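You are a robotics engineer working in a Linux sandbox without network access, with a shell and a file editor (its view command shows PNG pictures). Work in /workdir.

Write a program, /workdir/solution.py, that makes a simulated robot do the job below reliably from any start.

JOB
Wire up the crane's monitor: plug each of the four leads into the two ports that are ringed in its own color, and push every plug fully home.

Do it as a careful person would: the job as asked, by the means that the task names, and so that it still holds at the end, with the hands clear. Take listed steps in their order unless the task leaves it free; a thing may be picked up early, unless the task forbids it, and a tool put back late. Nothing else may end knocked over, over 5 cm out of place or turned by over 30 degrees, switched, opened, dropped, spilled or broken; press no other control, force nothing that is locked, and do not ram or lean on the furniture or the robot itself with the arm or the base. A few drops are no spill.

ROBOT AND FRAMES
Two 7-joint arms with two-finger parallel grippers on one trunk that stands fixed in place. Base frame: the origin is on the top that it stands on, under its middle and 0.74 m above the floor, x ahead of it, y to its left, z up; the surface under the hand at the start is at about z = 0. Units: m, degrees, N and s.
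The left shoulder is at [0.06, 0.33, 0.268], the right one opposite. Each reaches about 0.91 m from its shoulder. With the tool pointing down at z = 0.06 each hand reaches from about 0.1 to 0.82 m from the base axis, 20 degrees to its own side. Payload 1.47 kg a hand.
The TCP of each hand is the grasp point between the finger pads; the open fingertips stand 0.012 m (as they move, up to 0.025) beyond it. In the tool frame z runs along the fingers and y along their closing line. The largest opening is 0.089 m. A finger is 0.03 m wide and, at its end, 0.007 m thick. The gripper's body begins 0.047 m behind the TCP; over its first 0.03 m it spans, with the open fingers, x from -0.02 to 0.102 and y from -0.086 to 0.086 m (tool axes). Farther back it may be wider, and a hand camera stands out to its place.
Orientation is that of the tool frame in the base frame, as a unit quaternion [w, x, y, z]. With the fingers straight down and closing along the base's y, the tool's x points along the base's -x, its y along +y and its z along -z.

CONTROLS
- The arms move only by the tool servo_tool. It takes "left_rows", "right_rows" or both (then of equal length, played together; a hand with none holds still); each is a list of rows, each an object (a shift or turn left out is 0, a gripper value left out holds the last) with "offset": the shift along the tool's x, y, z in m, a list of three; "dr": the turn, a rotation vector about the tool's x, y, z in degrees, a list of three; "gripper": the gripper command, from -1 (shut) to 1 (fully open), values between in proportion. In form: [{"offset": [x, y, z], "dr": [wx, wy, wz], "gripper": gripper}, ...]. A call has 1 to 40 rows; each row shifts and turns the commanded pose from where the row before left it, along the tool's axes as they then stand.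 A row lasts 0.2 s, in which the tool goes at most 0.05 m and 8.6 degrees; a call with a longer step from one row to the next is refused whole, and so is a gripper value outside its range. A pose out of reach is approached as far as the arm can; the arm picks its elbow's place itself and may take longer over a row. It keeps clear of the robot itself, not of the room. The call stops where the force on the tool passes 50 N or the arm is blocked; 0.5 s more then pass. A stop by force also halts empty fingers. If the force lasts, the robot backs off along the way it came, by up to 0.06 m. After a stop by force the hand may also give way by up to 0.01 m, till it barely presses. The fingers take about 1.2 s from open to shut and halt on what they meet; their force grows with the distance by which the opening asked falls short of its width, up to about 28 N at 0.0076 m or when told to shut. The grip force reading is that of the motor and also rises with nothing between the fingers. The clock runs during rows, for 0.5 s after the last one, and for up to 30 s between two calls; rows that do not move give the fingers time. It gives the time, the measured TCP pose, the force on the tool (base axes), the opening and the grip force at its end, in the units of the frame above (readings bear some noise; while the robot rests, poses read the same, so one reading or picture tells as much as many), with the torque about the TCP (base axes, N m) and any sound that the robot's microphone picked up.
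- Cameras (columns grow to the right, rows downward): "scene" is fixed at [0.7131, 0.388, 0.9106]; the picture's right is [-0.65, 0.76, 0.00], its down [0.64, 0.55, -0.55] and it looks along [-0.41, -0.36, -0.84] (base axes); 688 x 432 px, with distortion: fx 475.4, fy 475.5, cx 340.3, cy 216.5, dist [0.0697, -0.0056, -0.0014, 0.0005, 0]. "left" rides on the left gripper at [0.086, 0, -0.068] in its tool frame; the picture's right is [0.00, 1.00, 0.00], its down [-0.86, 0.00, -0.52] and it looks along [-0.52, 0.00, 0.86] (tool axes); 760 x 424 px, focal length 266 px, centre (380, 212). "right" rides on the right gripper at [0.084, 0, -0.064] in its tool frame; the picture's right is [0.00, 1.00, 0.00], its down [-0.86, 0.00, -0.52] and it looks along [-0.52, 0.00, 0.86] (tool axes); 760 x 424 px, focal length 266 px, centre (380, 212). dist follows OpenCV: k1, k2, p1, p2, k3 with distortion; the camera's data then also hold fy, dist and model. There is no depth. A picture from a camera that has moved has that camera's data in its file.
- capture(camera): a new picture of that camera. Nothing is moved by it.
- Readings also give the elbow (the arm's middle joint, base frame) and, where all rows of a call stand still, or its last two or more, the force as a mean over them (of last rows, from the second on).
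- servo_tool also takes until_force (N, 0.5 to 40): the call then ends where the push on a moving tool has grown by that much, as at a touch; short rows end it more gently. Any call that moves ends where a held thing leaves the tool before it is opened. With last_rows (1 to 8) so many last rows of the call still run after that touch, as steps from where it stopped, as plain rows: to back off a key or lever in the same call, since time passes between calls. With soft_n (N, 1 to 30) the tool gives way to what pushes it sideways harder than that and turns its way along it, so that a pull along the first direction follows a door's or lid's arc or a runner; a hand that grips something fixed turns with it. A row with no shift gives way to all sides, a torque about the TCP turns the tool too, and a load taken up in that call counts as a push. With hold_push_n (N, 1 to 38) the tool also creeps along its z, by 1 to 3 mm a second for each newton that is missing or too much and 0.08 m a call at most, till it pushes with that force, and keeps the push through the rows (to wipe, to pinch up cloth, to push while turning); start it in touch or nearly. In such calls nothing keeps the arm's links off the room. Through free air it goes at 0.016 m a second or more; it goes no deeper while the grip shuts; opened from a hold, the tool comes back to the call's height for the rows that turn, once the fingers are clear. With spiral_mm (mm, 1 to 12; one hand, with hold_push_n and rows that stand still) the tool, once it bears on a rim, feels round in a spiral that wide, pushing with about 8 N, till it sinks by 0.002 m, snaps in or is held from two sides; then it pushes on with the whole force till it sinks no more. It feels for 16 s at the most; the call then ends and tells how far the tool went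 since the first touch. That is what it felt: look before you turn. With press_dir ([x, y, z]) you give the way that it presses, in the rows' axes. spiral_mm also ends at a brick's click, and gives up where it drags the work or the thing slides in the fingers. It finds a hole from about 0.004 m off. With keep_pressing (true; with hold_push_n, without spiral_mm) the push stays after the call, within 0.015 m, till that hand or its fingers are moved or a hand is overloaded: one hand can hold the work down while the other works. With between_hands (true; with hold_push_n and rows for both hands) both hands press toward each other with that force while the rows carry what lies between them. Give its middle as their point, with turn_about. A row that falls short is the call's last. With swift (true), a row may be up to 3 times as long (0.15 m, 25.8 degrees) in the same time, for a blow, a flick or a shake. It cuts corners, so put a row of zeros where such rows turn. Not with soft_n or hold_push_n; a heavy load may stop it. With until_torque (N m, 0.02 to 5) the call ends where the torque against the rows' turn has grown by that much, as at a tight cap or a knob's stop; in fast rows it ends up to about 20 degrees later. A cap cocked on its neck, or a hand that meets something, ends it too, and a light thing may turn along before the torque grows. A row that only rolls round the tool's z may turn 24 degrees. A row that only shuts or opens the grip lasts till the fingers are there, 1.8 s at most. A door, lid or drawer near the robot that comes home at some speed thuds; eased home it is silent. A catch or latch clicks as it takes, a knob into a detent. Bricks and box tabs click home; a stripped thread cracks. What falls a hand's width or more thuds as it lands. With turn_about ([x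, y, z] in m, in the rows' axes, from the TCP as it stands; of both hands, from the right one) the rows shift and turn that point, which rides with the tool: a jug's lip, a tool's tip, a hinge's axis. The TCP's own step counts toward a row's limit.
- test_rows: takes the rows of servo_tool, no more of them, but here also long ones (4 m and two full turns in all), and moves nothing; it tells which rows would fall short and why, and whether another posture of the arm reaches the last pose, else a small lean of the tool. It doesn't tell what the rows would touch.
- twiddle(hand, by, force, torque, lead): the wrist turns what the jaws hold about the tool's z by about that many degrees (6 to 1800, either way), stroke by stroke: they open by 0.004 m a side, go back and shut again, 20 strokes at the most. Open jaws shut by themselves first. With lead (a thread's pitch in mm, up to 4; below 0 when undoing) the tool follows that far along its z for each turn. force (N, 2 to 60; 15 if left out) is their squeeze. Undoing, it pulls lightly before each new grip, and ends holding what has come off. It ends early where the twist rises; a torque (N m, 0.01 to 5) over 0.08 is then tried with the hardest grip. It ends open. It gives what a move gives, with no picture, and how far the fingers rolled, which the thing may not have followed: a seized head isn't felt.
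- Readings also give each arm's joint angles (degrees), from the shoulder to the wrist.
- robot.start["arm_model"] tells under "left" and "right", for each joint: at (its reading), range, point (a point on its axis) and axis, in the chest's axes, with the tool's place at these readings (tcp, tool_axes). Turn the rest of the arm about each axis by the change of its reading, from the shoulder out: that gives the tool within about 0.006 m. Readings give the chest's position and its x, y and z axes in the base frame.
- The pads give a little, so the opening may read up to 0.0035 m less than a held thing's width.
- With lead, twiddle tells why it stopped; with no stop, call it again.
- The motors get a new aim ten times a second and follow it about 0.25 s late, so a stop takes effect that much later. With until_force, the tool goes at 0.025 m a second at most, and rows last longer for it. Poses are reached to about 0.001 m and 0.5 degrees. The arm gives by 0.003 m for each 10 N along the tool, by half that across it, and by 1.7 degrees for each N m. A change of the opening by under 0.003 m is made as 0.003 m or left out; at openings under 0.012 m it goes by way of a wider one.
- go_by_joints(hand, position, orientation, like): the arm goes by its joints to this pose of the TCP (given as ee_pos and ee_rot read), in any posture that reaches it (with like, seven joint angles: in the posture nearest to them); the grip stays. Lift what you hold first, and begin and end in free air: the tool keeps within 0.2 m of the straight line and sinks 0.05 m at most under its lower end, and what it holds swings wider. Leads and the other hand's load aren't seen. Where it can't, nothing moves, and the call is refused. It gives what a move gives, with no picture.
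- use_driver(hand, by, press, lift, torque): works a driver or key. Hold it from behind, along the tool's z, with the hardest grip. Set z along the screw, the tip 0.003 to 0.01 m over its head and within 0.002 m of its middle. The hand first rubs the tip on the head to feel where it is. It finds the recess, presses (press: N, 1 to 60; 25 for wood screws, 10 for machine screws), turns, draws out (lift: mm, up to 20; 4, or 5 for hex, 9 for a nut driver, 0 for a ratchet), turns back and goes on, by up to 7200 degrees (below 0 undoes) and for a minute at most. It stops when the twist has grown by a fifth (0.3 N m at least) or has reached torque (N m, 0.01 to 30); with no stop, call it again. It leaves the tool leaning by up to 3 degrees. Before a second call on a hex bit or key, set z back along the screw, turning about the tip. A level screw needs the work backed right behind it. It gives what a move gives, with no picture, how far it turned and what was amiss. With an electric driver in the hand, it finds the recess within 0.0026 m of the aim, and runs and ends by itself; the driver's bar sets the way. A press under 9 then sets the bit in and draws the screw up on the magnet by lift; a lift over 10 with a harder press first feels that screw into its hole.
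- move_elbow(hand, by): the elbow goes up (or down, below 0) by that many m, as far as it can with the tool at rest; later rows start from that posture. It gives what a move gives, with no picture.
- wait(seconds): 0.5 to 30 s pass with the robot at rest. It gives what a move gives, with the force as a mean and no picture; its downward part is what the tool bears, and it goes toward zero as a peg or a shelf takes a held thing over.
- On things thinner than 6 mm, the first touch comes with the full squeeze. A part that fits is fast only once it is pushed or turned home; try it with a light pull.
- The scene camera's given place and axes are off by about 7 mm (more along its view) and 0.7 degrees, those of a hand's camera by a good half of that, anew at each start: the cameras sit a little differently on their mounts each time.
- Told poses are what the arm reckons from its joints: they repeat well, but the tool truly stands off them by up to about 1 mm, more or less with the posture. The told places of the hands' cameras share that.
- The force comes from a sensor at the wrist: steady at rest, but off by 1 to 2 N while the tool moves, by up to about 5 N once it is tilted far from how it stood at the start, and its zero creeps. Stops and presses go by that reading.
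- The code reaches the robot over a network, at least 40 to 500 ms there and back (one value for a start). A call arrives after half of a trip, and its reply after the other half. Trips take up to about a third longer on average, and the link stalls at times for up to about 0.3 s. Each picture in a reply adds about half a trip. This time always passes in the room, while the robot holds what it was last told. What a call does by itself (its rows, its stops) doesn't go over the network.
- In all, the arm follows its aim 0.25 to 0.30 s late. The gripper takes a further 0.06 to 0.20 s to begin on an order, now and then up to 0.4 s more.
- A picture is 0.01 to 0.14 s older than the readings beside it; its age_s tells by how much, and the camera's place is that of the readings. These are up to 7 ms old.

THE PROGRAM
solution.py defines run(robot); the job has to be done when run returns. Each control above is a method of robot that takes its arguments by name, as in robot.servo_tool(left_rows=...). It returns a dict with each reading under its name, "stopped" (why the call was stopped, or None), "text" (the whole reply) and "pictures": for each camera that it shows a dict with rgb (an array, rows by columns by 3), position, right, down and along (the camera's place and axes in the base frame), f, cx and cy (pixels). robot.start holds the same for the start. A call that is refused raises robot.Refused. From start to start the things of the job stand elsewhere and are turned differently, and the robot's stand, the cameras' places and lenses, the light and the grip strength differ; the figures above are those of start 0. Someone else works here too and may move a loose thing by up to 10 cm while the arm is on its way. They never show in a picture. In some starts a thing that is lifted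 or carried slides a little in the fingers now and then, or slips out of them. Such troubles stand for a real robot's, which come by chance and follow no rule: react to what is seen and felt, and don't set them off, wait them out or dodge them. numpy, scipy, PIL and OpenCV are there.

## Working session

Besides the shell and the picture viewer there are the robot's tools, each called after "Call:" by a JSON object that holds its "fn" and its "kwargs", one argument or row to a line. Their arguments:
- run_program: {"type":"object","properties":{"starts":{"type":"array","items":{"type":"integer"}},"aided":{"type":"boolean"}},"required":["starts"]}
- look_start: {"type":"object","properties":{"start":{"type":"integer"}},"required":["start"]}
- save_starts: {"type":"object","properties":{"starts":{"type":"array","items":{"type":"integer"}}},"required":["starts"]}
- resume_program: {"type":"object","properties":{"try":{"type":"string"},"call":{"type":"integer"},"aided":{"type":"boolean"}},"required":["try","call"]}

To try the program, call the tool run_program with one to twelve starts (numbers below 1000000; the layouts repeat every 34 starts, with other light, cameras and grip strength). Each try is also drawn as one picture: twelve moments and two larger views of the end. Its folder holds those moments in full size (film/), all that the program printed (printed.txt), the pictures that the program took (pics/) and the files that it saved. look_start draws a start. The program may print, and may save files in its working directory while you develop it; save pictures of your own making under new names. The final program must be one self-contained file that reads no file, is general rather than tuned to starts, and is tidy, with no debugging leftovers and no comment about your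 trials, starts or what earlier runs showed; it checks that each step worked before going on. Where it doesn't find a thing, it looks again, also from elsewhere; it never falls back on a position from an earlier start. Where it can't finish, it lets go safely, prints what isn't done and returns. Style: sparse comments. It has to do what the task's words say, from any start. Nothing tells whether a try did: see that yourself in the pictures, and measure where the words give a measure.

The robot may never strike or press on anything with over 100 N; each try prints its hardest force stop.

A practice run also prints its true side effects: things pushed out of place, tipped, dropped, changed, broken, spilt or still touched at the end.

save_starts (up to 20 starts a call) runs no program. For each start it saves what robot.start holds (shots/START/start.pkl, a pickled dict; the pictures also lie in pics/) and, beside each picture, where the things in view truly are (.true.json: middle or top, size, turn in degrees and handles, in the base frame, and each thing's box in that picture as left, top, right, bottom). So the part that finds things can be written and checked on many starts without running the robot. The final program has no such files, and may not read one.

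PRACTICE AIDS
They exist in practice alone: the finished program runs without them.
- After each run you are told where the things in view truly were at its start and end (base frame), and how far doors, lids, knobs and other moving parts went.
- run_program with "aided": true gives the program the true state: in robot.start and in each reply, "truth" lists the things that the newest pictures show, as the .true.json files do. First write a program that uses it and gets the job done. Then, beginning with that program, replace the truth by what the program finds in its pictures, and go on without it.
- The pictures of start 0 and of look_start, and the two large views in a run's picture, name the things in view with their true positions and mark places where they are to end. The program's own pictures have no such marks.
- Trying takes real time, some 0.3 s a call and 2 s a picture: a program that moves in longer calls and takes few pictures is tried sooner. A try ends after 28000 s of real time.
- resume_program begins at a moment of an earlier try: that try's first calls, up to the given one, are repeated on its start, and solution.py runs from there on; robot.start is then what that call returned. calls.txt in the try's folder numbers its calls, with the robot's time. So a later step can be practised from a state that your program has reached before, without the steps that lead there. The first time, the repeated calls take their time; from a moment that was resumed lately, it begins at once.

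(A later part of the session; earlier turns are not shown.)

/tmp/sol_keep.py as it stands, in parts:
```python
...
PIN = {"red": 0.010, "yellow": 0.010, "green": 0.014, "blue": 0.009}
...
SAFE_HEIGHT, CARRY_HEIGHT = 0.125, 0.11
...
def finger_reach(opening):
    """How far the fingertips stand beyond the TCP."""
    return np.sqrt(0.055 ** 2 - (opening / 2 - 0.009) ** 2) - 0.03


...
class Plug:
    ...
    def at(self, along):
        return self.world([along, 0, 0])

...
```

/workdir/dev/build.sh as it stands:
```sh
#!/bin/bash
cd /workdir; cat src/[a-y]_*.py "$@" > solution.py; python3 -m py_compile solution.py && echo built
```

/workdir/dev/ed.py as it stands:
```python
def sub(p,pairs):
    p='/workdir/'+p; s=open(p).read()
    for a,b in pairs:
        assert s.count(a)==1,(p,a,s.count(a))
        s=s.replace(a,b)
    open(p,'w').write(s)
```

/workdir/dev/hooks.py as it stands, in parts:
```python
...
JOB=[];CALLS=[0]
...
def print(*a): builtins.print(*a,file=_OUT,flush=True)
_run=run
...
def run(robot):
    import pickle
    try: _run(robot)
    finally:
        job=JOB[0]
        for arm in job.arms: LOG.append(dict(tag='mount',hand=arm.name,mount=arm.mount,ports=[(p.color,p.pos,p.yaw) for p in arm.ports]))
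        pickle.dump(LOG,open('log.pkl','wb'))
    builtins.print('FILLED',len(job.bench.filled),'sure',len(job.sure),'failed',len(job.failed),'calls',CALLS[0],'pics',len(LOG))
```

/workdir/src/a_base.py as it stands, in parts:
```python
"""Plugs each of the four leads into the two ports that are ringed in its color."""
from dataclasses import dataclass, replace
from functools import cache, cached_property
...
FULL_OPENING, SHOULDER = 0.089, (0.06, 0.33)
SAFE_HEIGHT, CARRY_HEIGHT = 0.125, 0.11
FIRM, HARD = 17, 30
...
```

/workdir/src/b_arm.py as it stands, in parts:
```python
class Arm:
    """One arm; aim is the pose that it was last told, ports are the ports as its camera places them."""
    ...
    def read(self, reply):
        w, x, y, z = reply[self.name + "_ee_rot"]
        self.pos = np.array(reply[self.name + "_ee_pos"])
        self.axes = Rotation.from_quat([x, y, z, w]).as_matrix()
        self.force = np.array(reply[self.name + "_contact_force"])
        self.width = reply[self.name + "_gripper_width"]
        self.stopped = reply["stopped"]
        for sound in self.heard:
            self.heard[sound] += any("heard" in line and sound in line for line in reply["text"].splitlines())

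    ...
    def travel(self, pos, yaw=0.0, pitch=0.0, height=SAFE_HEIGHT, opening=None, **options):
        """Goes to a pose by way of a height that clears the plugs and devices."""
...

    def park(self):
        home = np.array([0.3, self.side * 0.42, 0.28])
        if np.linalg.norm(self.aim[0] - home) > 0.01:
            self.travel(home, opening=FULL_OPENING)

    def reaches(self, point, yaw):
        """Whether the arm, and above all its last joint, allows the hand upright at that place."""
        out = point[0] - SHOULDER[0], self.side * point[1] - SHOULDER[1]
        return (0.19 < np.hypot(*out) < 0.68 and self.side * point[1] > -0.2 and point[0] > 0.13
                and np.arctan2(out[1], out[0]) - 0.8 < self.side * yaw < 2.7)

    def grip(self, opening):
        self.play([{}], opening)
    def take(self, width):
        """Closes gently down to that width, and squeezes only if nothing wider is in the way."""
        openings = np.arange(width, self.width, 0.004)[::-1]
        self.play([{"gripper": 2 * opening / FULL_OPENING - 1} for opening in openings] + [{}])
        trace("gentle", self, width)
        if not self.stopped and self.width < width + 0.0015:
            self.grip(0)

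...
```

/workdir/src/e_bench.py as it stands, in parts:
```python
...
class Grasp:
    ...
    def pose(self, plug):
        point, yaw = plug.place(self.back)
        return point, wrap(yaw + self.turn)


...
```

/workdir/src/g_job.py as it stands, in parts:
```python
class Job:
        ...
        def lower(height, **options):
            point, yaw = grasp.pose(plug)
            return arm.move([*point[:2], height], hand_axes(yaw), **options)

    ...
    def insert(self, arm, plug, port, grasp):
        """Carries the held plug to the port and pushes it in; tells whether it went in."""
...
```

```bash
cd /workdir; cat src/c_ports.py src/d_plugs.py
```

```text
# The camera's place and a line of sight clear of the fingers, in the tool frame.
CAMERA, SIGHT = np.array([0.086, 0, -0.068]), np.array([-0.616, 0, 0.788])
# Yaw, pitch and roll (degrees) and distance of the looks at the rings.
RING_VIEWS = ((0, 25, 0, 0.19), (30, 15, 0, 0.19), (-15, 0, 0, 0.21), (10, 25, 15, 0.22), (-20, 20, 0, 0.18),
              (25, 0, 0, 0.21), (0, 28, -12, 0.18), (30, 20, 0, 0.2), (0, 0, 0, 0.2))


@dataclass(eq=False)
class Port:
    color: str
    pos: np.ndarray
    yaw: float = 0.0

    @property
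    def inward(self):
        return heading(self.yaw)


def find_rings(view):
    """Gives (color, middle pixel, pixels along the middle of the band) for each whole ring."""
    rings = []
    for color, tint in view.tints.items():
        for least in (0.7, 0.5, 0.95, 0.35, 1.25):
            mask = (tint > least).astype(np.uint8)
            outlines, tree = cv2.findContours(mask, cv2.RETR_CCOMP, cv2.CHAIN_APPROX_NONE)
            for i, hole in enumerate(outlines):
                if tree[0, i, 3] < 0 or len(hole) < 14:
                    continue
                outer = outlines[tree[0, i, 3]]
                area = cv2.contourArea(outer)
                middle, size, tilt = cv2.fitEllipse(outer)
                middle = np.array(middle)
                if (not 0.2 < cv2.contourArea(hole) / area < 0.7
                        or abs(np.pi * size[0] * size[1] / 4 / area - 1) > 0.06
                        or any(np.linalg.norm(middle - ring[1]) < 8 for ring in rings)):
                    continue
                band = ring_band(view, tint, middle, size, np.radians(tilt))
                if len(band) >= 26 and color == max(COLORS, key=lambda c: sample(view.tints[c], band).mean()):
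                    rings.append((color, middle, band))
    return rings


def ring_band(view, tint, middle, size, tilt):
    angles = np.linspace(0, 2 * np.pi, 32, endpoint=False)
    spokes = np.stack([np.cos(angles) * size[0], np.sin(angles) * size[1]], -1) / 2 @ frame(tilt)[:2, :2].T
    reach = np.linspace(0.4, 1.25, 86)
    band = []
    for spoke, profile in zip(spokes, sample(tint, middle + spokes[:, None] * reach[:, None])):
        peak = 20 + np.argmax(profile[20:60])
        faint = np.flatnonzero(profile < (profile[peak] + profile.min()) / 2)
        inner, outer = faint[faint < peak], faint[faint > peak]
        if len(inner) and len(outer) and view.shows(middle + spoke * 1.15):
            band.append(middle + spoke * (reach[inner[-1]] + reach[outer[0]]) / 2)
    return np.array(band)


def note_rings(view, ports, sightings):
    for color, middle, band in find_rings(view):
        pos = view.on_plane(middle, PORT_HEIGHT * UP, UP)
        scale = np.ptp(band, axis=0).max() / view.f * np.linalg.norm(pos - view.pos) / (2 * RING)
        if (pos - view.pos) @ view.axes[:, 2] < 0.05 or not 0.5 < scale < 3.5:
            continue
        near = [p for p in ports if p.color == color and np.linalg.norm(p.pos - pos) < 0.05]
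        if not near:
            ports.append(Port(color, pos))
        sightings.append((view, near[0] if near else ports[-1], band))


def adjust(arm, ports, sightings):
    """Fits the camera's mount and the ports' poses to all the rings seen; gives the typical miss."""
    views = list({id(s[0]): s[0] for s in sightings}.values())

    def misses(x):
        for view in views:
            view.place(x[:6])
        poses = x[6:].reshape(-1, 4)
        out = [x[:3] / 0.03, x[3:6] / 0.05, poses[:, 3] / 0.5]
        for view, port, band in sightings:
            pose = poses[ports.index(port)]
            inward = heading(pose[3])
            flat = view.on_plane(band, pose[:3], inward) - pose[:3]
            across = np.maximum(np.abs(flat @ np.cross(UP, inward)) - RING_STRETCH[port.color], 0)
            out.append((np.hypot(across, flat[:, 2]) - RING) * view.f / np.linalg.norm(pose[:3] - view.pos))
        return np.concatenate(out)

    def middle_misses(x):
        for view in views:
            view.place(x[:6])
        poses = x[6:].reshape(-1, 4)
        out = [x[:3] / 0.01, x[3:6] / 0.02, poses[:, 3], (poses[:, 2] - PORT_HEIGHT) / 0.02]
        out += [view.project(poses[ports.index(port), :3]) - band.mean(0) for view, port, band in sightings]
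        return np.concatenate(out)

    x = np.concatenate([arm.mount] + [[*p.pos, p.yaw] for p in ports])
    x = least_squares(middle_misses, x, loss="soft_l1", x_scale=0.001, max_nfev=40).x
    fit = least_squares(misses, x, loss="soft_l1", f_scale=0.4, x_scale=0.001, max_nfev=25)
    arm.mount = fit.x[:6]
    for port, pose in zip(ports, fit.x[6:].reshape(-1, 4)):
        port.pos, port.yaw = pose[:3], pose[3]
    return np.median(np.abs(fit.fun))


def level(arm):
    """The rings fix the camera's height least well; the ports' height over the top does it better."""
    error = np.median([port.pos[2] for port in arm.ports]) - PORT_HEIGHT
    if abs(error) < 0.004:
        arm.mount[:3] += error * np.array([0, -0.52, 0.86])
        for port in arm.ports:
            port.pos = port.pos - error * UP


def learn_ports(arm, ports, sightings, shift):
    """Looks at the ports on the arm's side from many angles, which also calibrates its camera."""
    for x, y in ((0.34, 0.3), (0.34, 0.05), (0.28, 0.15), (0.42, 0.3), (0.42, 0.05)):
        arm.travel([x, arm.side * (y + shift), 0.19 if x < 0.4 else 0.27], pitch=0.35)
        note_rings(arm.look(), ports, sightings)
        across = [arm.side * port.pos[1] for port in ports if arm.side * port.pos[1] > -0.15]
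        if y < 0.1 and len(across) >= 3:
            break
    if not across:
        return
    front = np.median([port.pos[0] for port in ports])
    stations = np.linspace(min(across) + 0.03, max(across) - 0.02, len(RING_VIEWS)) + shift
    for y, (yaw, pitch, roll, distance) in zip(stations, RING_VIEWS):
        axes = hand_axes(*np.radians([arm.side * yaw, pitch, arm.side * roll]))
        pos = [front, arm.side * y, PORT_HEIGHT] - axes @ (CAMERA + distance * SIGHT)
        arm.move([min(pos[0], front - 0.05), pos[1], max(pos[2], 0.11)], axes)
        note_rings(arm.look(), ports, sightings)
    arm.ports = [port for port in ports
                 if sum(seen is port for _, seen, _ in sightings) >= 3 and abs(port.pos[0] - front) < 0.06]
    if arm.ports:
        adjust(arm, arm.ports, [sighting for sighting in sightings if sighting[1] in arm.ports])
        level(arm)


@dataclass(eq=False)
class Plug:
    """pos is the middle of the body's front face; support is 0 for a plug known only by its cord."""
    color: str
    pos: np.ndarray
    yaw: float
    pitch: float = 0.0
    roll: float = 0.0
    support: float = 0.0
    cord: np.ndarray = None

    @property
    def axes(self):
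        return frame(self.yaw, self.pitch, self.roll)

    @property
    def middle(self):
        return self.at(-BODY / 2)

    def world(self, points):
        return self.pos + np.asarray(points) @ self.axes.T

    def at(self, along):
        return self.world([along, 0, 0])

    def place(self, back):
        """Point and yaw of the plug, or of its cord, so far behind the body's front."""
        if back < BODY + BOOT:
            return self.at(-back), self.yaw
        k = round((back - BODY - BOOT) / STRIDE)
        x, y, _ = self.cord[k - 2] - self.cord[k + 2]
        return self.cord[k], np.arctan2(y, x)

    def shifted(self, by):
        """Moved along its own axes and turned about the middle of its body."""
        moved = replace(self, yaw=self.yaw + by[3], pitch=self.pitch + by[4], roll=self.roll + by[5])
        moved.pos = self.middle + self.axes @ by[:3] + moved.axes[:, 0] * BODY / 2
        return moved


def barrel(*hoops):
    angles = np.linspace(0, 2 * np.pi, 24, endpoint=False)
    return np.array([[along, radius * np.cos(a), radius * np.sin(a)] for along, radius in hoops for a in angles])


def body_points(color):
    if WIDTH[color] == THICK:
        return barrel((0, THICK / 2), (-BODY, THICK / 2))
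    edge = 0.0015
    ball = np.array([d / np.linalg.norm(d) for d in lattice(*[[-1, 0, 1]] * 3) if d.any()]) * edge
    corners = lattice(*[[-1, 1]] * 3) * (np.array([BODY, WIDTH[color], THICK]) / 2 - edge)
    return (corners[:, None] + ball).reshape(-1, 3) - [BODY / 2, 0, 0]


SHAPES = {color: body_points(color) for color in COLORS}
TAIL = barrel((-BODY, 0.0042), (-BODY - BOOT - 0.01, 0.003))


def outline(view, plug):
    """Points of the body that lie on its silhouette, with their outward normals in the picture."""
    shape = SHAPES[plug.color]
    pixels = view.project(plug.world(shape))
    hull = cv2.convexHull(pixels.astype(np.float32), returnPoints=False).ravel()
    hull = np.append(hull, hull[0])
    sides = np.diff(pixels[hull], axis=0)
    run = np.r_[0, np.cumsum(np.linalg.norm(sides, axis=1))]
    stops = (np.arange(72) + 0.5) / 72 * run[-1]
    points = np.stack([np.interp(stops, run, shape[hull, k]) for k in range(3)], -1)
    sides = sides[np.searchsorted(run, stops) - 1]
    normals = sides[:, ::-1] * [1, -1] / np.linalg.norm(sides, axis=1, keepdims=True)
    spots = view.project(plug.world(points))
    normals *= np.sign(np.sum(normals * (spots - pixels.mean(0))))
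    tail = cv2.convexHull(view.project(plug.world(TAIL)).astype(np.float32))
    free = np.array([cv2.pointPolygonTest(tail, tuple(spot), True) < -0.5 for spot in spots + normals])
    free &= view.sees(spots + 1.5 * normals) & view.sees(spots - 1.5 * normals)
    return points[free], spots[free], normals[free]


def edges(view, plug, reach):
    """Where the plug's color ends, sought up to reach (m) from its expected silhouette."""
    points, spots, normals = outline(view, plug)
    limit = np.clip(reach * view.f / np.linalg.norm(plug.pos - view.pos), 2, 25)
    steps = np.arange(-limit - 2, limit + 2.01, 0.25)
    paint = sample(view.paints[plug.color], spots[:, None] + normals[:, None] * steps[:, None])
    inner, outer = paint[:, :-16], paint[:, 16:]
    drop = (paint[:, 4:-12] - paint[:, 12:-4]) * np.clip(1.5 - 1.5 * outer / np.maximum(inner, 1), 0, 1)
    best = np.argmax(drop * np.exp(-0.5 * (steps[8:-8] / limit) ** 2), axis=1)
    found = drop[np.arange(len(best)), best] > 0.15
    return points[found], (spots + normals * steps[8:-8][best, None])[found], normals[found], len(points)


def fit_plug(start, views, slack, reaches=(0.004, 0.002, 0.001)):
    """Fits the silhouette; slack is the doubt in along, side, up (m) and yaw, pitch, roll (rad)."""
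    slack = np.array(slack, float)
    x = np.zeros(6)

    def misses(x):
        plug = start.shifted(x * slack)
        return np.concatenate([np.sum((view.project(plug.world(points)) - spots) * normals, axis=1)
                               for view, (points, spots, normals, _) in zip(views, found)])

    for reach in reaches:
        found = [edges(view, start.shifted(x * slack), reach) for view in views]
        for _ in range(4):
            miss = misses(x)
            slope = np.stack([misses(x + step) - miss for step in np.eye(6) * 0.01], -1) / 0.01
            weight = 0.3 / (1 + (miss / (reach * 700)) ** 2)
            x -= np.linalg.solve(slope.T * weight @ slope + np.eye(6), slope.T * weight @ miss + x)
    plug = start.shifted(x * slack)
    plug.support = np.sum(np.abs(misses(x)) < 1.3) / max(sum(f[3] for f in found), 50 * len(views))
    return plug


def plug_pattern(color):
    """Places on the top round a plug (along, side), with the weight that its color has there."""
    half = WIDTH[color] / 2
    parts = [(lattice(np.linspace(-0.026, -0.002, 7), np.linspace(-1, 1, 5) * (half - 0.002)), 1.0),
             (lattice(np.linspace(-0.05, -0.031, 6), [0.0]), 0.3),
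             (lattice([0.005, 0.008], np.linspace(-half, half, 5)), -0.5),
             (lattice(np.linspace(-0.028, 0, 6), [-half - 0.005, half + 0.005]), -0.5),
             (lattice([-0.036, -0.042], [-0.0075, 0.0075]), -0.4)]
    return np.vstack([p for p, _ in parts]), np.concatenate([np.full(len(p), w / len(p)) for p, w in parts])


def find_plugs(view, color, middle, size, hidden):
    """The plugs of one color that lie within size (m, in x and y) of middle; hidden masks pixels."""
    xs, ys = (np.arange(m - s - 0.05, m + s + 0.05, 0.001) for m, s in zip(middle, size))
    pixels = view.project(lattice(xs, ys, [THICK / 2]))
    paint = np.minimum(sample(view.paints[color] * (1 - hidden), pixels), 1) * view.sees(pixels)
    paint = paint.reshape(len(xs), len(ys)).astype(np.float32)
    paint = cv2.morphologyEx(paint, cv2.MORPH_CLOSE, cv2.getStructuringElement(cv2.MORPH_ELLIPSE, (9, 9)))
    cells = 50 + 2 * np.argwhere(cv2.blur(paint, (9, 9))[50:-50:2, 50:-50:2] > 0.6)
    if not len(cells):
        return []
    places, weights = plug_pattern(color)
    yaws = np.radians(np.arange(-180, 180, 10))
    scores = np.stack([sample(paint.T, cells[:, None] + 1000 * (places + [BODY / 2, 0]) @ frame(yaw)[:2, :2].T)
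                       @ weights for yaw in yaws], -1)
    spots = np.stack([xs[cells[:, 0]], ys[cells[:, 1]], np.full(len(cells), THICK / 2)], -1)
    plugs = []
    for _ in range(5):
        cell, turn = np.unravel_index(np.argmax(scores), scores.shape)
        if scores[cell, turn] < 0.75:
            break
        guesses = [Plug(color, spots[cell] + heading(yaws[turn]) * BODY / 2, yaws[turn])]
        if WIDTH[color] > THICK:
            guesses.append(replace(guesses[0], pos=guesses[0].pos + UP * (WIDTH[color] - THICK) / 2, roll=np.pi / 2))
        fits = [fit_plug(guess, [view], (0.005, 0.005, 0.0003, 0.2, 0.005, 0.005)) for guess in guesses]
        best = max(fits, key=lambda fit: fit.support - 0.15 * abs(fit.roll))
        sure = best.support > max(0.55, 1.5 - scores[cell, turn])
        scores[np.linalg.norm(spots - spots[cell], axis=1) < 0.008] = 0
        if sure:
            plugs.append(best)
            along, side, _ = ((spots - best.pos) @ frame(best.yaw)).T
            scores[(along > -BODY - 0.014) & (along < 0.008) & (np.abs(side) < WIDTH[color] / 2 + 0.003)] = 0
    return [plug for plug in plugs if np.all(np.abs(plug.middle[:2] - middle) < np.array(size) - 0.002)]
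```

```bash
cd /workdir; cat src/e_bench.py
```

```text
class Bench:
    """The row of devices, and which of its ports hold a plug."""

    def __init__(self, ports):
        self.ports = sorted(ports, key=lambda port: port.pos[1])
        self.filled = []
        self.front = min(port.pos[0] for port in ports)
        self.span = self.ports[0].pos[1] - 0.055, self.ports[-1].pos[1] + 0.055

    def free_ports(self, color):
        return [port for port in self.ports if port.color == color and port not in self.filled]

    def seated(self):
        return [Plug(port.color, port.pos, port.yaw) for port in self.filled]

    def covers(self, port, point):
        """From 0 to 1, how much a plug in this port and its cord would hinder a grasp at the point."""
        twin = next((other for other in self.ports if other.color == port.color and other is not port), port)
        arc = np.linspace(0, np.pi / 2, 16)
        back = np.r_[0.0, 0.02, BODY + BOOT + 0.17 * np.sin(arc)]
        across = np.r_[0.0, 0.0, (twin.pos[1] - port.pos[1]) / 2 * (1 - np.cos(arc))]
        distance = np.hypot(port.pos[0] - back - point[0], port.pos[1] + across - point[1])
        return np.max(np.clip((0.058 - distance) / 0.028, 0, 1) * np.interp(back, [0.08, 0.2], [1, 0.35]))

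    def hidden(self, view):
        """Mask of the devices and of the plugs that sit in them."""
        blocks = [lattice(self.front + np.linspace(-0.002, 0.09, 4), np.linspace(*self.span, 40),
                          [0.02, DEVICE_HEIGHT])]
        blocks += [plug.world(SHAPES[plug.color] * [1.2, 1.3, 1.3]) for plug in self.seated()]
        mask = np.zeros(view.rgb.shape[:2], np.uint8)
        for points in blocks:
            points = points[(points - view.pos) @ view.axes[:, 2] > 0.02]
            if len(points) > 2:
                cv2.fillConvexPoly(mask, cv2.convexHull(view.project(points).round().astype(np.int32)), 1)
        return mask

    def room(self, point, yaw, opening):
        """The least gap to the devices and their plugs for a hand that comes down on the top there."""
        tcp = np.array([*point[:2], finger_reach(opening)])
        x, y, z = (tcp + hand_points(opening) @ hand_axes(yaw).T).T
        beside = np.maximum(self.span[0] - y, y - self.span[1])
        gap = min(np.max([self.front - x, beside, z - DEVICE_HEIGHT], axis=0).min(),
                  np.maximum(self.front + 0.04 - x, beside).min())
        for port in self.filled:
            ahead = np.maximum(port.pos[0] - BODY - BOOT - 0.01 - x, 0)
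            aside = np.maximum(np.abs(y - port.pos[1]) - WIDTH[port.color] / 2, 0)
            gap = min(gap, np.hypot(ahead, aside)[z < port.pos[2] + THICK].min() - 0.002)
        return gap


@cache
def hand_points(opening):
    """Points on the fingers, the gripper's body and the camera, in the tool frame."""
    blend = lattice(*[np.linspace(0, 1, 4)] * 3)
    weights = np.stack([np.prod(np.where(corner, blend, 1 - blend), axis=1)
                        for corner in lattice(*[[0, 1]] * 3)[:, [1, 2, 0]]], -1)
    parts = [weights @ corners for corners in finger_boxes(opening)]
    parts.append(lattice([-0.02, 0.02], np.array([-1, 1]) * (opening / 2 + 0.042), [-0.047, -0.077]))
    parts.append(lattice([0.06, 0.105], [-0.025, 0.025], [-0.047, -0.077]))
    return np.vstack(parts)


def follow(views, bench, plug):
    """Points STRIDE apart along the plug's cord, as far as it can be made out (a beam search)."""
    paints = [np.where(bench.hidden(view) + view.fingers > 0, np.nan, np.minimum(view.fat_paints[plug.color], 1))
              for view in views]
    start, yaw, length = plug.at(-BODY - BOOT), plug.yaw + np.pi, CORD_LENGTH[plug.color] + BODY + BOOT + 0.01
    turns, climbs = lattice(np.linspace(-0.45, 0.45, 7), [-0.003, 0, 0.003]).T
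    paths = (start + lattice([0], [-0.003, 0, 0.003], np.arange(-0.01, 0.021, 0.005)) @ frame(yaw).T)[:, None]
    yaws, scores = np.full(len(paths), yaw), -40 * np.linalg.norm(paths[:, 0] - start, axis=1)
    best, top = paths[np.argmax(scores)], 0
    while paths.shape[1] * STRIDE < length and scores.max() > top - 2:
        yaws = (yaws[:, None] + turns).ravel()
        ends = np.repeat(paths[:, -1], len(turns), axis=0)
        ends += np.c_[STRIDE * np.cos(yaws), STRIDE * np.sin(yaws), np.tile(climbs, len(paths))]
        ends[:, 2] = np.clip(ends[:, 2], CORD / 2, 0.07)
        seen, weights = np.zeros(len(ends)), np.full(len(ends), 0.05)
        for view, paint in zip(views, paints):
            pixels = view.project(ends)
            here = sample(paint, pixels)
            weight = view.shows(pixels) * ~np.isnan(here) * np.exp(-np.sum((ends - view.pos) ** 2, axis=1) / 0.08)
            seen += weight * (np.nan_to_num(here) - 0.5)
            weights += weight
        scores = (scores[:, None] - turns ** 2 - 20 * np.abs(climbs)).ravel() + (seen - 0.01) / weights - ends[:, 2]
        order = np.argsort(-scores)
        cells = np.round(np.c_[ends / 0.002, yaws / 0.3][order])
        keep = order[np.sort(np.unique(cells, axis=0, return_index=True)[1])[:120]]
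        paths = np.concatenate([paths[keep // len(turns)], ends[keep, None]], axis=1)
        yaws, scores = yaws[keep], scores[keep]
        if scores[0] > top:
            best, top = paths[0], scores[0]
    return best


def far_end(views, bench, plug):
    """The lead's other plug as its cord suggests it, or None."""
    cord = follow(views, bench, plug)[::-1][round((BODY + BOOT) / STRIDE):]
    if len(cord) * STRIDE < 0.12:
        return None
    x, y, _ = cord[0] - cord[2]
    yaw = np.arctan2(y, x)
    return Plug(plug.color, cord[0] + heading(yaw) * (BODY + BOOT), yaw, cord=cord)


def litter(views, bench, leads, middle, size):
    """Per color, the places near middle that all pictures show covered by that lead, and its followed cord."""
    heights = CORD / 2 + np.array([0, 0.012, 0.024, 0.036])
    places = lattice(*(np.arange(m - size, m + size, 0.002) for m in middle[:2]), heights)
    places = places[places[:, 0] < bench.front - 0.004]
    covered, seen = np.ones((len(COLORS), len(places)), bool), np.zeros(len(places))
    for view in views:
        pixels = view.project(places)
        sees = view.sees(pixels) & (sample(bench.hidden(view), pixels) < 0.5)
        for k, color in enumerate(COLORS):
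            covered[k, sees] &= sample(view.fat_paints[color], pixels[sees]) > 0.6
        seen += sees
    hanging = {port.color for port in bench.filled}
    lying = (places[:, 2] < CORD) & (seen > 0)
    found = {color: places[covered[k] & (lying | (seen > 1) & (color in hanging))] for k, color in enumerate(COLORS)}
    for color, cord in leads.items():
        found[color] = np.vstack([found[color], *np.linspace(cord[:-1], cord[1:], 7, endpoint=False)])
    return found


def strangers(places, plug):
    """The covered places that the plug and the start of its cord do not account for."""
    along, side, up = ((places[plug.color] - plug.pos) @ frame(plug.yaw)).T
    own = (along < 0.015) & (along > -BODY - BOOT) & (np.abs(side) < WIDTH[plug.color] / 2 + 0.008) & (up < 0.014)
    off = np.linalg.norm(places[plug.color][:, None, :2] - plug.cord[:26, :2], axis=-1)
    own |= np.any(off < 0.011, axis=1)
    return np.vstack([places[color][~own] if color == plug.color else places[color] for color in COLORS])


def in_the_way(points, point, yaw, opening, length=0.034):
    """How many of the points lie where the fingers come down and shut."""
    along, side, _ = ((points - point) @ frame(yaw)).T
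    return np.sum((np.abs(along) < length / 2) & (np.abs(side) < opening / 2 + 0.009))


@dataclass
class Grasp:
    """back is how far behind the body's front the pads' middle lies, turn the hand's yaw off the plug's."""
    back: float
    turn: float
    opening: float
    cost: float

    @property
    def on_body(self):
        return self.back < BODY + BOOT

    @property
    def ready(self):
        """Whether a plug so held can go into a port."""
        return 0.017 < self.back < 0.027 and abs(self.turn) < 1

    def pose(self, plug):
        point, yaw = plug.place(self.back)
        return point, wrap(yaw + self.turn)


# How far behind the body's front the pads may take hold, and how much that is shunned.
BODY_HOLDS = [(0.021, 0), (0.0235, 0.4), (0.026, 1.5), (0.012, 10), (0.032, 10), (0.005, 12)]
CORD_HOLDS = [(0.061 + 0.014 * k, 14 + 1.8 * k) for k in range(10)]


def best_grasp(arm, plug, bench, points=np.zeros((0, 3)), failed=()):
    """The grasp that keeps best clear of the devices and the other leads, unlike those that failed here."""
    failed = [grasp for hand, other, grasp in failed
              if hand is arm and other.color == plug.color and np.linalg.norm(other.pos - plug.pos) < 0.012]
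    holds = [hold for hold in CORD_HOLDS if hold[0] < BODY + BOOT + (len(plug.cord) - 4) * STRIDE]
    options = []
    for back, cost in holds + (BODY_HOLDS if plug.support else []):
        point, along = plug.place(back)
        width = WIDTH[plug.color] if back < BODY + BOOT else 0.012
        for skew, flip, margin in lattice([0, -0.17, 0.17, -0.35, 0.35], [0, 1], [0.02, 0.012]):
            turn = skew + flip * np.pi
            yaw, opening = wrap(along + turn), round(width + margin + 0.03 * abs(skew), 3)
            if arm.reaches(point, yaw) and bench.room(point, yaw, opening) > 0.003:
                crowd = in_the_way(points, point, yaw, opening) * (1 if back < BODY + BOOT else 3)
                again = sum(abs(grasp.back - back) < 0.01 and abs(grasp.turn - turn) < 1 for grasp in failed)
                again += sum(grasp.back == back and grasp.turn == turn for grasp in failed)
                options.append(Grasp(back, turn, opening, cost + 6 * abs(skew) + 11 * flip + 60 * (0.02 - margin)
                                     + 0.1 * abs(yaw) + min(crowd / 2, 15 + crowd / 8) + 4 * again))
    return min(options, key=lambda grasp: grasp.cost, default=None)


def best_order(hinders):
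    """For each plug, the least total hindrance if it goes first; hinders[i, k] is what i, once in, costs k."""
    @cache
    def least(left):
        return min((starting(left, first) for first in left), default=0.0)

    def starting(left, first):
        rest = tuple(k for k in left if k != first)
        return sum(hinders[first, k] for k in rest) + least(rest)

    everyone = tuple(range(len(hinders)))
    return [starting(everyone, first) for first in everyone]
```

```bash
cd /workdir; cat src/f_push.py src/g_job.py
```

```text
def held_offset(arm, color, guess):
    """Where the held plug's front lies from the TCP (forward, left, up), or None if it is not seen there."""
    view = arm.look()
    view.fingers[:] = 0
    hand = arm.axes * [-1, 1, -1]
    start = Plug(color, arm.pos + hand @ guess, arm.yaw, np.arcsin(hand[2, 0]))
    plug = fit_plug(start, [view], (0.004, 0.003, 0.0001, 0.005, 0.002, 0.002))
    trace("held", arm, plug)
    return (plug.pos - arm.pos) @ hand if plug.support > 0.3 else None


def push(arm, yaw, zero, limit, end):
    """Pushes along yaw in short steps that give way sideways, until the force is limit (N) or the TCP at end."""
    axes, snaps = frame(yaw), arm.heard["snap"]
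    for _ in range(16):
        force = (arm.force - zero) @ axes
        if arm.heard["snap"] > snaps:
            limit = min(limit, FIRM)
        if -force[0] >= limit or (arm.pos - end) @ axes[:, 0] > 0:
            break
        step = np.clip(0.0006 * (limit + force[0]), 0.001, 0.003), *np.clip(0.00022 * force[1:], -0.002, 0.002)
        arm.press(arm.aim[0] + axes @ step, hand_axes(yaw))
        trace("push", arm, (yaw, end, zero))


def ease(arm, yaw):
    """Lets the push down to a few newtons, so that the hand does not draw the plug back."""
    arm.press(arm.pos + heading(yaw) * 0.001, hand_axes(yaw))


def seat(arm, port, home):
    """Pushes the held plug in from just before the port; tells whether its pin found the socket.

    home is where the TCP should be at the end."""
    def depth():
        return pin + (arm.pos - home) @ port.inward

    pin, snaps, zero = PIN[port.color], arm.heard["snap"], arm.force
    end = home + port.inward * 0.005
    arm.move(home - port.inward * (pin - 0.004), step=0.001, until_force=3)
    trace("push", arm, (port.yaw, end, zero))
    push(arm, port.yaw, zero, 13, end)
    if arm.heard["snap"] == snaps and depth() < 0.0024:
        arm.press(arm.pos, hand_axes(port.yaw))
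        arm.play([{}] * 3, hold_push_n=12, spiral_mm=7, press_dir=[-1, 0, 0])
        arm.aim = arm.pos, arm.axes
        trace("spiral", arm, (port.yaw, end, zero))
        arm.press(arm.pos, hand_axes(port.yaw))
    push(arm, port.yaw, zero, FIRM if arm.heard["snap"] > snaps else HARD, end)
    found = arm.heard["snap"] > snaps or depth() > pin - 0.004
    ease(arm, port.yaw)
    return found


def standing_out(arm, port):
    """How far the plug between the open fingers stands out of its port, or None if there is none."""
    view = arm.look()
    view.fingers[:] = 0
    fits = [fit_plug(Plug(port.color, port.pos - port.inward * out, port.yaw), [view],
                     (0.003, 0.001, 0.0002, 0.03, 0.01, 0.01), (0.003, 0.0015, 0.001)) for out in (0.001, 0.006)]
    best = max(fits, key=lambda fit: fit.support)
    trace("out", arm, (best, port))
    return (port.pos - best.pos) @ port.inward if best.support > 0.4 else None


def make_sure(arm, port, spot, pushed):
    """With the hand at spot round a plug in its port, pushes it home; gives "home", "empty" or "doubtful"."""
    opening, limit = WIDTH[port.color] + 0.014, FIRM
    for _ in range(4):
        if not pushed:
            zero = arm.force
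            arm.grip(0)
            if arm.width < WIDTH[port.color] / 2:
                arm.grip(opening)
                return "empty"
            pushed = abs(arm.width - WIDTH[port.color]) < 0.003
            if pushed:
                push(arm, port.yaw, zero, limit, spot + port.inward * 0.006)
                ease(arm, port.yaw)
        arm.grip(opening)
        out = standing_out(arm, port)
        if pushed and (limit == HARD if out is None else out < 0.003):
            return "home"
        arm.move(spot - port.inward * (out or 0), hand_axes(port.yaw), step=0.003, until_force=4)
        pushed, limit = False, HARD
    return "doubtful"


class Job:
    def __init__(self, robot):
        self.arms = [Arm(robot, "left"), Arm(robot, "right")]
        self.bench = None
        self.views = []
        self.leads = {}
        self.failed = []
        self.cleared = []
        self.snags = []
        self.seats = {}
        self.sure = []

    def use(self, arm):
        for other in self.arms:
            if other is not arm:
                other.park()

    def find_ports(self):
        left, right = self.arms
        notes = {arm: ([], []) for arm in self.arms}
        for shift in (0, 0.05, -0.05):
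            for arm in self.arms:
                self.use(arm)
                learn_ports(arm, *notes[arm], shift)
            ports = left.ports + [port for port in right.ports if not left.own(port)]
            if len(ports) >= 2 * len(COLORS) and all(any(arm.serves(port) for arm in self.arms) for port in ports):
                break
        if ports:
            self.bench = Bench(ports)

    def scan(self, back, stations, height):
        """Takes pictures along the row of devices; gives the plugs that they show, with a rank."""
        bench, found = self.bench, []
        for y in stations[::-1] if self.arms[0].pos[2] < self.arms[1].pos[2] else stations:
            arm = self.arms[int(y < 0.03)]
            self.use(arm)
            arm.travel([bench.front - back, y, height], pitch=-0.26, opening=FULL_OPENING)
            view = arm.look()
            self.views.append(view)
            middle = [bench.front - back - 0.06, view.pos[1]]
            for color in COLORS:
                if bench.free_ports(color):
                    found += [(plug.support - abs(plug.pos[1] - middle[1]), plug)
                              for plug in find_plugs(view, color, middle, [0.17, 0.22], bench.hidden(view))]
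        return found

    def survey(self):
        """The loose plugs; where some are missing it looks again from other places, then goes by their cords."""
        bench, found, self.views = self.bench, [], []
        low, high = bench.span
        for back, stations, height in ((0.1, np.linspace(low + 0.03, high, 4), 0.18),
                                       (0.06, np.linspace(low - 0.08, high + 0.1, 6), 0.2),
                                       (0.17, np.linspace(low - 0.03, high + 0.06, 5), 0.16)):
            found += self.scan(back, stations, height)
            plugs = []
            for _, plug in sorted(found, key=lambda pair: -pair[0]):
                same = [other for other in plugs if other.color == plug.color]
                if (len(same) < len(bench.free_ports(plug.color))
                        and all(np.linalg.norm(plug.middle - other.middle) > 0.011 for other in same)):
                    plugs.append(plug)
            if len(plugs) + len(bench.filled) == len(bench.ports):
                break
        plugs = [replace(plug, cord=follow(self.views, bench, plug)) for plug in plugs]
        traced = plugs + [replace(plug, cord=follow(self.views, bench, plug)) for plug in bench.seated()]
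        self.leads = {plug.color: plug.cord for plug in sorted(traced, key=lambda plug: len(plug.cord))}
        plugs = [plug for plug in plugs if any(best_grasp(arm, plug, bench) for arm in self.arms)]
        for color in COLORS:
            known = [plug for plug in plugs + bench.seated() if plug.color == color]
            if len(known) == 1 and bench.free_ports(color) and (other := far_end(self.views, bench, known[0])):
                plugs.append(other)
        return plugs

    def port_for(self, plug, plugs):
        ports = self.bench.free_ports(plug.color)
        pair = sorted((other for other in plugs if other.color == plug.color), key=lambda other: other.pos[1])
        if len(pair) == len(ports):
            return ports[pair.index(plug)]
        return min(ports, key=lambda port: abs(port.pos[1] - plug.pos[1]))

    def choose(self, plugs):
        """The arm, plug, port and grasp that come next, and whether the plug is only to be laid aside."""
        bench, options = self.bench, {}
        ports = [self.port_for(plug, plugs) for plug in plugs]
        hinders = np.array([[bench.covers(port, plug.at(-0.021)) for plug in plugs] for port in ports])
        for i, (plug, port, hindrance) in enumerate(zip(plugs, ports, best_order(hinders))):
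            points = strangers(litter(self.views, bench, self.leads, plug.middle, 0.2), plug)
            ways = [(grasp.cost + 10 * max(0.05 - arm.side * port.pos[1], 0) + 12 * (not arm.serves(port)), arm, grasp)
                    for arm in self.arms if (grasp := best_grasp(arm, plug, bench, points, self.failed))]
            if ways:
                _, arm, grasp = min(ways, key=lambda way: way[0])
                crosses = any(other.color == plug.color
                              and (other.pos[1] - plug.pos[1]) * (other.pos[1] - port.pos[1]) < 0 for other in plugs)
                cost = (grasp.cost - best_grasp(arm, plug, bench).cost + 12 * hindrance + 3 * crosses
                        + 5 * abs(port.pos[1] - plug.pos[1]) + 10 * (bench.front - plug.pos[0])
                        + len(bench.free_ports(plug.color)) + 8 * (not plug.support))
                options[i] = cost, (arm, plug, port, grasp)
        if not options:
            return None
        first = min(options, key=lambda i: options[i][0])
        for i, (_, way) in options.items():
            if i != first and hinders[first, i] > 0.75 and way[3].cost < 13 and self.cleared.count(ports[i]) < 2:
                self.cleared.append(ports[i])
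                return *way, True
        return *options[first][1], False

    def approach(self, arm, plug, grasp):
        """Hovers over a plug and plans the grasp anew from there; gives plug and grasp, or None if it is gone."""
        for _ in range(3):
            point, yaw = grasp.pose(plug)
            if not arm.travel([*point[:2], SAFE_HEIGHT], yaw, opening=grasp.opening):
                return None
            views = self.views + [arm.look()]
            near = find_plugs(views[-1], plug.color, plug.middle[:2], [0.025, 0.025], self.bench.hidden(views[-1]))
            if near and plug.support:
                plug = min(near, key=lambda other: np.linalg.norm(other.pos - plug.pos))
            elif grasp.on_body:
                return None
            else:
                plug = replace(plug, support=0)
            plug.cord = follow(views, self.bench, plug)
            points = strangers(litter(views, self.bench, self.leads, plug.middle, 0.2), plug)
            grasp = best_grasp(arm, plug, self.bench, points, self.failed)
            if not grasp:
                return None
            point, yaw = grasp.pose(plug)
            if abs(wrap(yaw - arm.yaw)) < 0.4 and np.linalg.norm((point - arm.pos)[:2]) < 0.03:
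                return plug, grasp
        return None

    def pick(self, arm, plug, grasp):
        """Comes down on a plug or its cord and shuts; tells whether the hand holds what was meant."""
        def lower(height, **options):
            point, yaw = grasp.pose(plug)
            return arm.move([*point[:2], height], hand_axes(yaw), **options)

        level = finger_reach(grasp.opening) + max(grasp.pose(plug)[0][2] - 0.015, 0)
        if not lower(SAFE_HEIGHT - 0.01, opening=grasp.opening):
            return False
        if grasp.on_body:
            if not lower(0.048, until_force=7):
                return False
            seen = fit_plug(plug, [arm.look()], (0.003, 0.003, 0.0003, 0.1, 0.005, 0.005))
            trace("lying", arm, seen)
            if seen.support > 0.55:
                plug = seen
            elif grasp.ready:
                return False
        if lower(level + 0.008, until_force=6):
            lower(level - 0.006, step=0.0012, until_force=3)
        trace("touch", arm, level)
        if arm.pos[2] - level > 0.007:
            return False
        width = WIDTH[plug.color] if grasp.on_body and abs(plug.roll) < 1 else THICK
        rise = 0.0006 + finger_reach(width) - finger_reach(grasp.opening)
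        arm.press(arm.pos + UP * max(rise, 0.001), hand_axes(grasp.pose(plug)[1]))
        arm.take(width)
        trace("width", arm, arm.width)
        held = arm.holding and (arm.width > width - 0.003 if grasp.on_body else arm.width < 2 * CORD)
        if not held:
            arm.grip(grasp.opening)
        return held

    def draw_out(self, arm, plug):
        """Lifts the hand a little, and draws the plug from under any that sits above it."""
        above = any(np.linalg.norm((plug.pos - port.pos)[:2] + [BODY, 0]) < 0.055 for port in self.bench.filled)
        arm.move(arm.aim[0] + [-0.03 * above, 0, 0.014], until_force=5)

    def lay_down(self, arm, plug, port, grasp):
        """Lays the held lead on a clear place near its port, with the plug facing the devices if the wrist allows."""
        bench, start, turn = self.bench, arm.pos, np.pi * (abs(grasp.turn) > 1)
        points = strangers(litter(self.views, bench, self.leads, [bench.front - 0.14, start[1]], 0.24), plug)[::3]
        anchors = [other.at(-BODY - BOOT - 0.02) for other in bench.seated() if other.color == plug.color]
        slack = CORD_LENGTH[plug.color] - grasp.back - 0.03
        options = []
        for x, shift in lattice(bench.front - np.array([0.11, 0.135, 0.16, 0.185]), np.arange(-0.16, 0.161, 0.02)):
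            middle = np.array([x, start[1] + shift, 0])
            for left in (0, -0.4, 0.4, -0.8, 0.8, -1.3, 1.3):
                spot, yaw = middle - heading(left) * min(grasp.back - BODY / 2, 0.11), wrap(left + turn)
                if arm.reaches(spot, yaw) and bench.room(spot, yaw, 0.045) > 0.01:
                    cost = (in_the_way(points, middle, left, 0.055, 0.07) + 20 * abs(left) + 2 * abs(yaw - arm.yaw)
                            + 100 * np.linalg.norm((spot - start)[:2]) + 60 * abs(middle[1] - port.pos[1])
                            + 40 * sum(bench.covers(other, middle) for other in bench.ports if other is not port)
                            + 2000 * sum(max(np.linalg.norm(spot - anchor) - slack, 0) for anchor in anchors)
                            + 15 * all(not (hand.serves(port) and hand.reaches(middle, left)) for hand in self.arms))
                    options.append((cost, spot, yaw))
        if options:
            _, spot, yaw = min(options, key=lambda option: option[0])
            trace("lay", arm, (mm(spot), yaw))
            arm.travel([*spot[:2], CARRY_HEIGHT], yaw, height=CARRY_HEIGHT, until_force=8)
        arm.let_go()

    def insert(self, arm, plug, port, grasp):
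        """Carries the held plug to the port and pushes it in; tells whether it went in."""
        own, pin = arm.own(port), PIN[plug.color]
        offset = held_offset(arm, plug.color, [grasp.back, 0, THICK / 2 - arm.pos[2]])
        self.draw_out(arm, plug)
        if offset is None or offset[2] < -0.023 or abs(arm.width - WIDTH[plug.color]) > 0.002:
            return False
        home = own.pos - frame(own.yaw) @ offset
        if not arm.travel(home - own.inward * (pin + 0.028) + UP * 0.005, own.yaw, height=CARRY_HEIGHT,
                          until_force=14 if port in self.snags else 8):
            self.snags.append(port)
            trace("snag", arm)
            return False
        now = held_offset(arm, plug.color, offset) if arm.width > WIDTH[plug.color] - 0.002 else None
        if now is None or abs(now[0] - offset[0]) > 0.0025 or now[0] < 0.015:
            trace("slipped", arm, arm.width)
            return False
        home = own.pos - frame(own.yaw) @ (offset + now) / 2
        if not arm.move(home - own.inward * (pin + 0.005), until_force=8):
            trace("blocked", arm)
            return False
        trace("standoff", arm, (own, home))
        if seat(arm, own, home):
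            return True
        trace("missed", arm)
        arm.move(arm.pos - own.inward * 0.03, step=0.004)
        return False

    def handle(self, arm, plug, port, grasp, aside):
        """Picks up one plug and puts it into its port, or else where it can be taken better."""
        self.use(arm)
        planned = self.approach(arm, plug, grasp)
        plug, grasp = planned or (plug, grasp)
        trace("planned", arm, planned)
        self.sure = []
        if not (planned and self.pick(arm, plug, grasp)):
            self.failed.append((arm, plug, grasp))
            return
        if aside or not (grasp.ready and arm.serves(port) and abs(plug.roll) < 1):
            self.draw_out(arm, plug)
        elif self.insert(arm, plug, port, grasp):
            self.bench.filled.append(port)
            self.seats[port] = arm, np.array([arm.own(port).pos[0] - 0.021, *arm.pos[1:]])
            self.check(port, pushed=True)
            return
        self.failed.append((arm, plug, grasp))
        if arm.holding:
            self.lay_down(arm, plug, port, grasp)

    def check(self, port, pushed):
        arm, spot = self.seats[port]
        state = make_sure(arm, arm.own(port), spot, pushed)
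        if state != "home":
            trace("state", arm, state)
        if state == "home":
            self.sure.append(port)
        elif state == "empty":
            self.bench.filled.remove(port)

    def go_over(self):
        """Pushes each plug once more, since a tug on a cord can draw one out."""
        for port in self.bench.ports:
            if port in self.bench.filled and port not in self.sure:
                arm, spot = self.seats[port]
                self.use(arm)
                if (arm.travel([*spot[:2], CARRY_HEIGHT], arm.own(port).yaw, height=CARRY_HEIGHT,
                               opening=WIDTH[port.color] + 0.014) and arm.move(spot, until_force=4)):
                    self.check(port, pushed=False)

    def wire_up(self):
        idle = 0
        for _ in range(45):
            pops = [arm.heard["pop"] for arm in self.arms]
            plugs = self.survey() if len(self.bench.filled) < len(self.bench.ports) else []
            choice = self.choose(plugs)
            trace("choice", None, (plugs, choice))
            idle = 0 if choice else idle + 1
            if choice:
                self.handle(*choice)
            if not choice or pops != [arm.heard["pop"] for arm in self.arms]:
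                self.go_over()
            if len(self.sure) == len(self.bench.ports) or idle == 3:
                break

    def finish(self):
        for arm in self.arms:
            if arm.holding:
                arm.let_go()
            arm.park()
        for color in COLORS:
            home = sum(port.color == color for port in self.sure)
            if home < 2:
                print(f"Not done: only {home} of the {color} lead's two plugs are known to be home.")


def run(robot):
    job = Job(robot)
    try:
        job.find_ports()
        if job.bench:
            job.wire_up()
    except robot.Refused as refusal:
        print("The robot refused a move:", refusal)
    job.finish()
```

```bash
cd /workdir; cat dev/ed.py; cat dev/sum.sh; python3 - <<'EOF'
import sys; sys.path.insert(0,'dev')
from ed import sub
sub('src/a_base.py',[("SAFE_HEIGHT, CARRY_HEIGHT", "POSTURE = [46, -67, -39, 142, -36, 98, -157]\nSAFE_HEIGHT, CARRY_HEIGHT")])
sub('src/b_arm.py',[
('''        self.stopped = reply["stopped"]
''','''        self.joints = np.array(reply[self.name + "_joint angles"])
        self.stopped = reply["stopped"]
'''),
('''    def park(self):
        home = np.array([0.3, self.side * 0.42, 0.28])
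        if np.linalg.norm(self.aim[0] - home) > 0.01:
            self.travel(home, opening=FULL_OPENING)
''','''    def park(self):
        """Goes out of the other arm's way, and back to the usual posture if the arm has wound up in another."""
        home = np.array([0.3, self.side * 0.42, 0.28])
        if np.linalg.norm(self.aim[0] - home) < 0.01:
            return
        self.travel(home, opening=FULL_OPENING)
        if np.abs(self.joints - POSTURE).max() > 25 and self.pos[2] > 0.2:
            with suppress(self.robot.Refused):
                self.read(self.robot.go_by_joints(hand=self.name, position=home.tolist(),
                                                  orientation=[0, 0, 1, 0], like=POSTURE))
                self.aim = self.pos, self.axes
'''),
("        if not self.stopped and self.width < width + 0.0015:","        if self.width < width + 0.0015:"),
])
sub('src/a_base.py',[("from dataclasses import","from contextlib import suppress\nfrom dataclasses import")])
sub('src/f_push.py',[("        if pushed and (limit == HARD if out is None else out < 0.003):",
"        if pushed and ((out or 0) < 0.006 if limit == HARD else out is not None and out < 0.003):")])
EOF
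grep -rn "joint angles" runs/017*/*/trace.txt runs/018*/trace.txt 2>/dev/null | head; ls runs | tail -30
```

```text
def sub(p,pairs):
    p='/workdir/'+p; s=open(p).read()
    for a,b in pairs:
        assert s.count(a)==1,(p,a,s.count(a))
        s=s.replace(a,b)
    open(p,'w').write(s)
#!/bin/bash
# short account of the unusual events of a run
for d in /workdir/runs/$1_*; do echo "== $(basename $d)"; grep -v "lying\|standoff\|\] width\|\] held\|   push\|planned back 0.02[0-9]* turn [-0-9.]* open [0-9.]* cost [0-7]\.\|\] out [a-z]* -\?[012]\.[0-9] sup\|\] choice $\|spiral.*it sank" $d/trace.txt | sed -E 's/\] choice [^?]* ->/] ->/; s/stopped in row . ....?.? hand.: the force on the tool changed by as much as was asked; the commanded pose now l?i?//; s/np.float64//' | grep -v '\] -> [lr] [a-z]* [-0-9.]* port [-0-9.]*$' | cut -c1-${2:-150}; done
013_start11
013_start12
013_start13
013_start14
013_start15
013_start3
013_start7
014_start12
015_start12
016_start12
017_start0
017_start12
017_start16
017_start17
017_start18
017_start19
017_start2
017_start5
018_start102006
018_start136008
018_start170009
018_start204003
018_start238015
018_start272013
018_start306019
018_start340007
018_start34001
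018_start68004
019_start0
020_start238015
```

```bash
cd /workdir; python3 - <<'EOF'
import sys; sys.path.insert(0,'dev')
from ed import sub
sub('src/e_bench.py',[
('''def litter(views, bench, leads, middle, size):
    """Per color, the places near middle that all pictures show covered by that lead, and its followed cord."""''',
'''def litter(views, bench, lines, middle, size):
    """Per color, the places near middle that all pictures show covered by that lead, and those on its lines."""'''),
('''    for color, cord in leads.items():
        found[color] = np.vstack([found[color], *np.linspace(cord[:-1], cord[1:], 7, endpoint=False)])
''','''    for color, line in lines:
        found[color] = np.vstack([found[color], *np.linspace(line[:-1], line[1:], 7, endpoint=False)])
''')])
s=open('src/g_job.py').read()
s=s.replace("self.leads = {}","self.lines = []").replace("litter(self.views, bench, self.leads","litter(self.views, bench, self.lines").replace("litter(views, self.bench, self.leads","litter(views, self.bench, self.lines")
open('src/g_job.py','w').write(s)
sub('src/g_job.py',[
('''        self.leads = {plug.color: plug.cord for plug in sorted(traced, key=lambda plug: len(plug.cord))}
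''','''        cords = {plug.color: plug.cord for plug in sorted(traced, key=lambda plug: len(plug.cord))}
        pins = [(plug.color, np.linspace(plug.pos, plug.at(PIN[plug.color]), 4)) for plug in plugs]
        self.lines = [*cords.items(), *pins]
'''),
('''        for _ in range(3):
            point, yaw = grasp.pose(plug)
            if not arm.travel(''','''        for _ in range(2):
            point, yaw = grasp.pose(plug)
            if not arm.travel('''),
('''                return plug, grasp
        return None
''','''                break
        return plug, grasp
'''),
('''        level = finger_reach(grasp.opening) + max(grasp.pose(plug)[0][2] - 0.015, 0)
        if not lower(SAFE_HEIGHT - 0.01, opening=grasp.opening):
            return False
''','''        point, yaw = grasp.pose(plug)
        level = finger_reach(grasp.opening) + max(point[2] - 0.015, 0)
        if not arm.travel([*point[:2], CARRY_HEIGHT], yaw, height=CARRY_HEIGHT, opening=grasp.opening):
            return False
'''),
])
EOF
grep -n "leads" src/*.py dev/hooks.py; dev/build.sh dev/hooks.py
```

```text
src/a_base.py:1:"""Plugs each of the four leads into the two ports that are ringed in its color."""
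src/e_bench.py:170:    """The grasp that keeps best clear of the devices and the other leads, unlike those that failed here."""
built
```

```bash
cd /workdir; python3 - <<'EOF'
import sys; sys.path.insert(0,'dev')
from ed import sub
sub('src/g_job.py',[("        if not arm.travel([*point[:2], CARRY_HEIGHT], yaw, height=CARRY_HEIGHT, opening=grasp.opening):","        if not arm.travel([*point[:2], SAFE_HEIGHT], yaw, opening=grasp.opening):")])
EOF
cat >> dev/hooks.py <<'EOF'
_park=Arm.park
def _pk(self):
    n=self.reply; _park(self)
    if self.reply is not n and np.abs(self.joints-POSTURE).max()>12: print('   POSTURE',self.name,self.joints.tolist())
Arm.park=_pk
EOF
python3 - <<'EOF'
s=open('/workdir/dev/hooks.py').read()
s=s.replace("""    try: _run(robot)
""","""    _go=robot.go_by_joints
    class R:
        def __getattr__(s,k): return getattr(robot,k)
        def go_by_joints(s,**k):
            print('   RESET',k['hand'],[a.joints.tolist() for a in JOB[0].arms if a.name==k['hand']]); CALLS[0]+=1
            return _go(**k)
    try: _run(R())
""")
open('/workdir/dev/hooks.py','w').write(s)
EOF
dev/build.sh dev/hooks.py; python3 -c "
for n in (238015,374011,408012,442014,476016,510018): print(n,n%34)"
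```

```text
built
238015 15
374011 11
408012 12
442014 14
476016 16
510018 18
```

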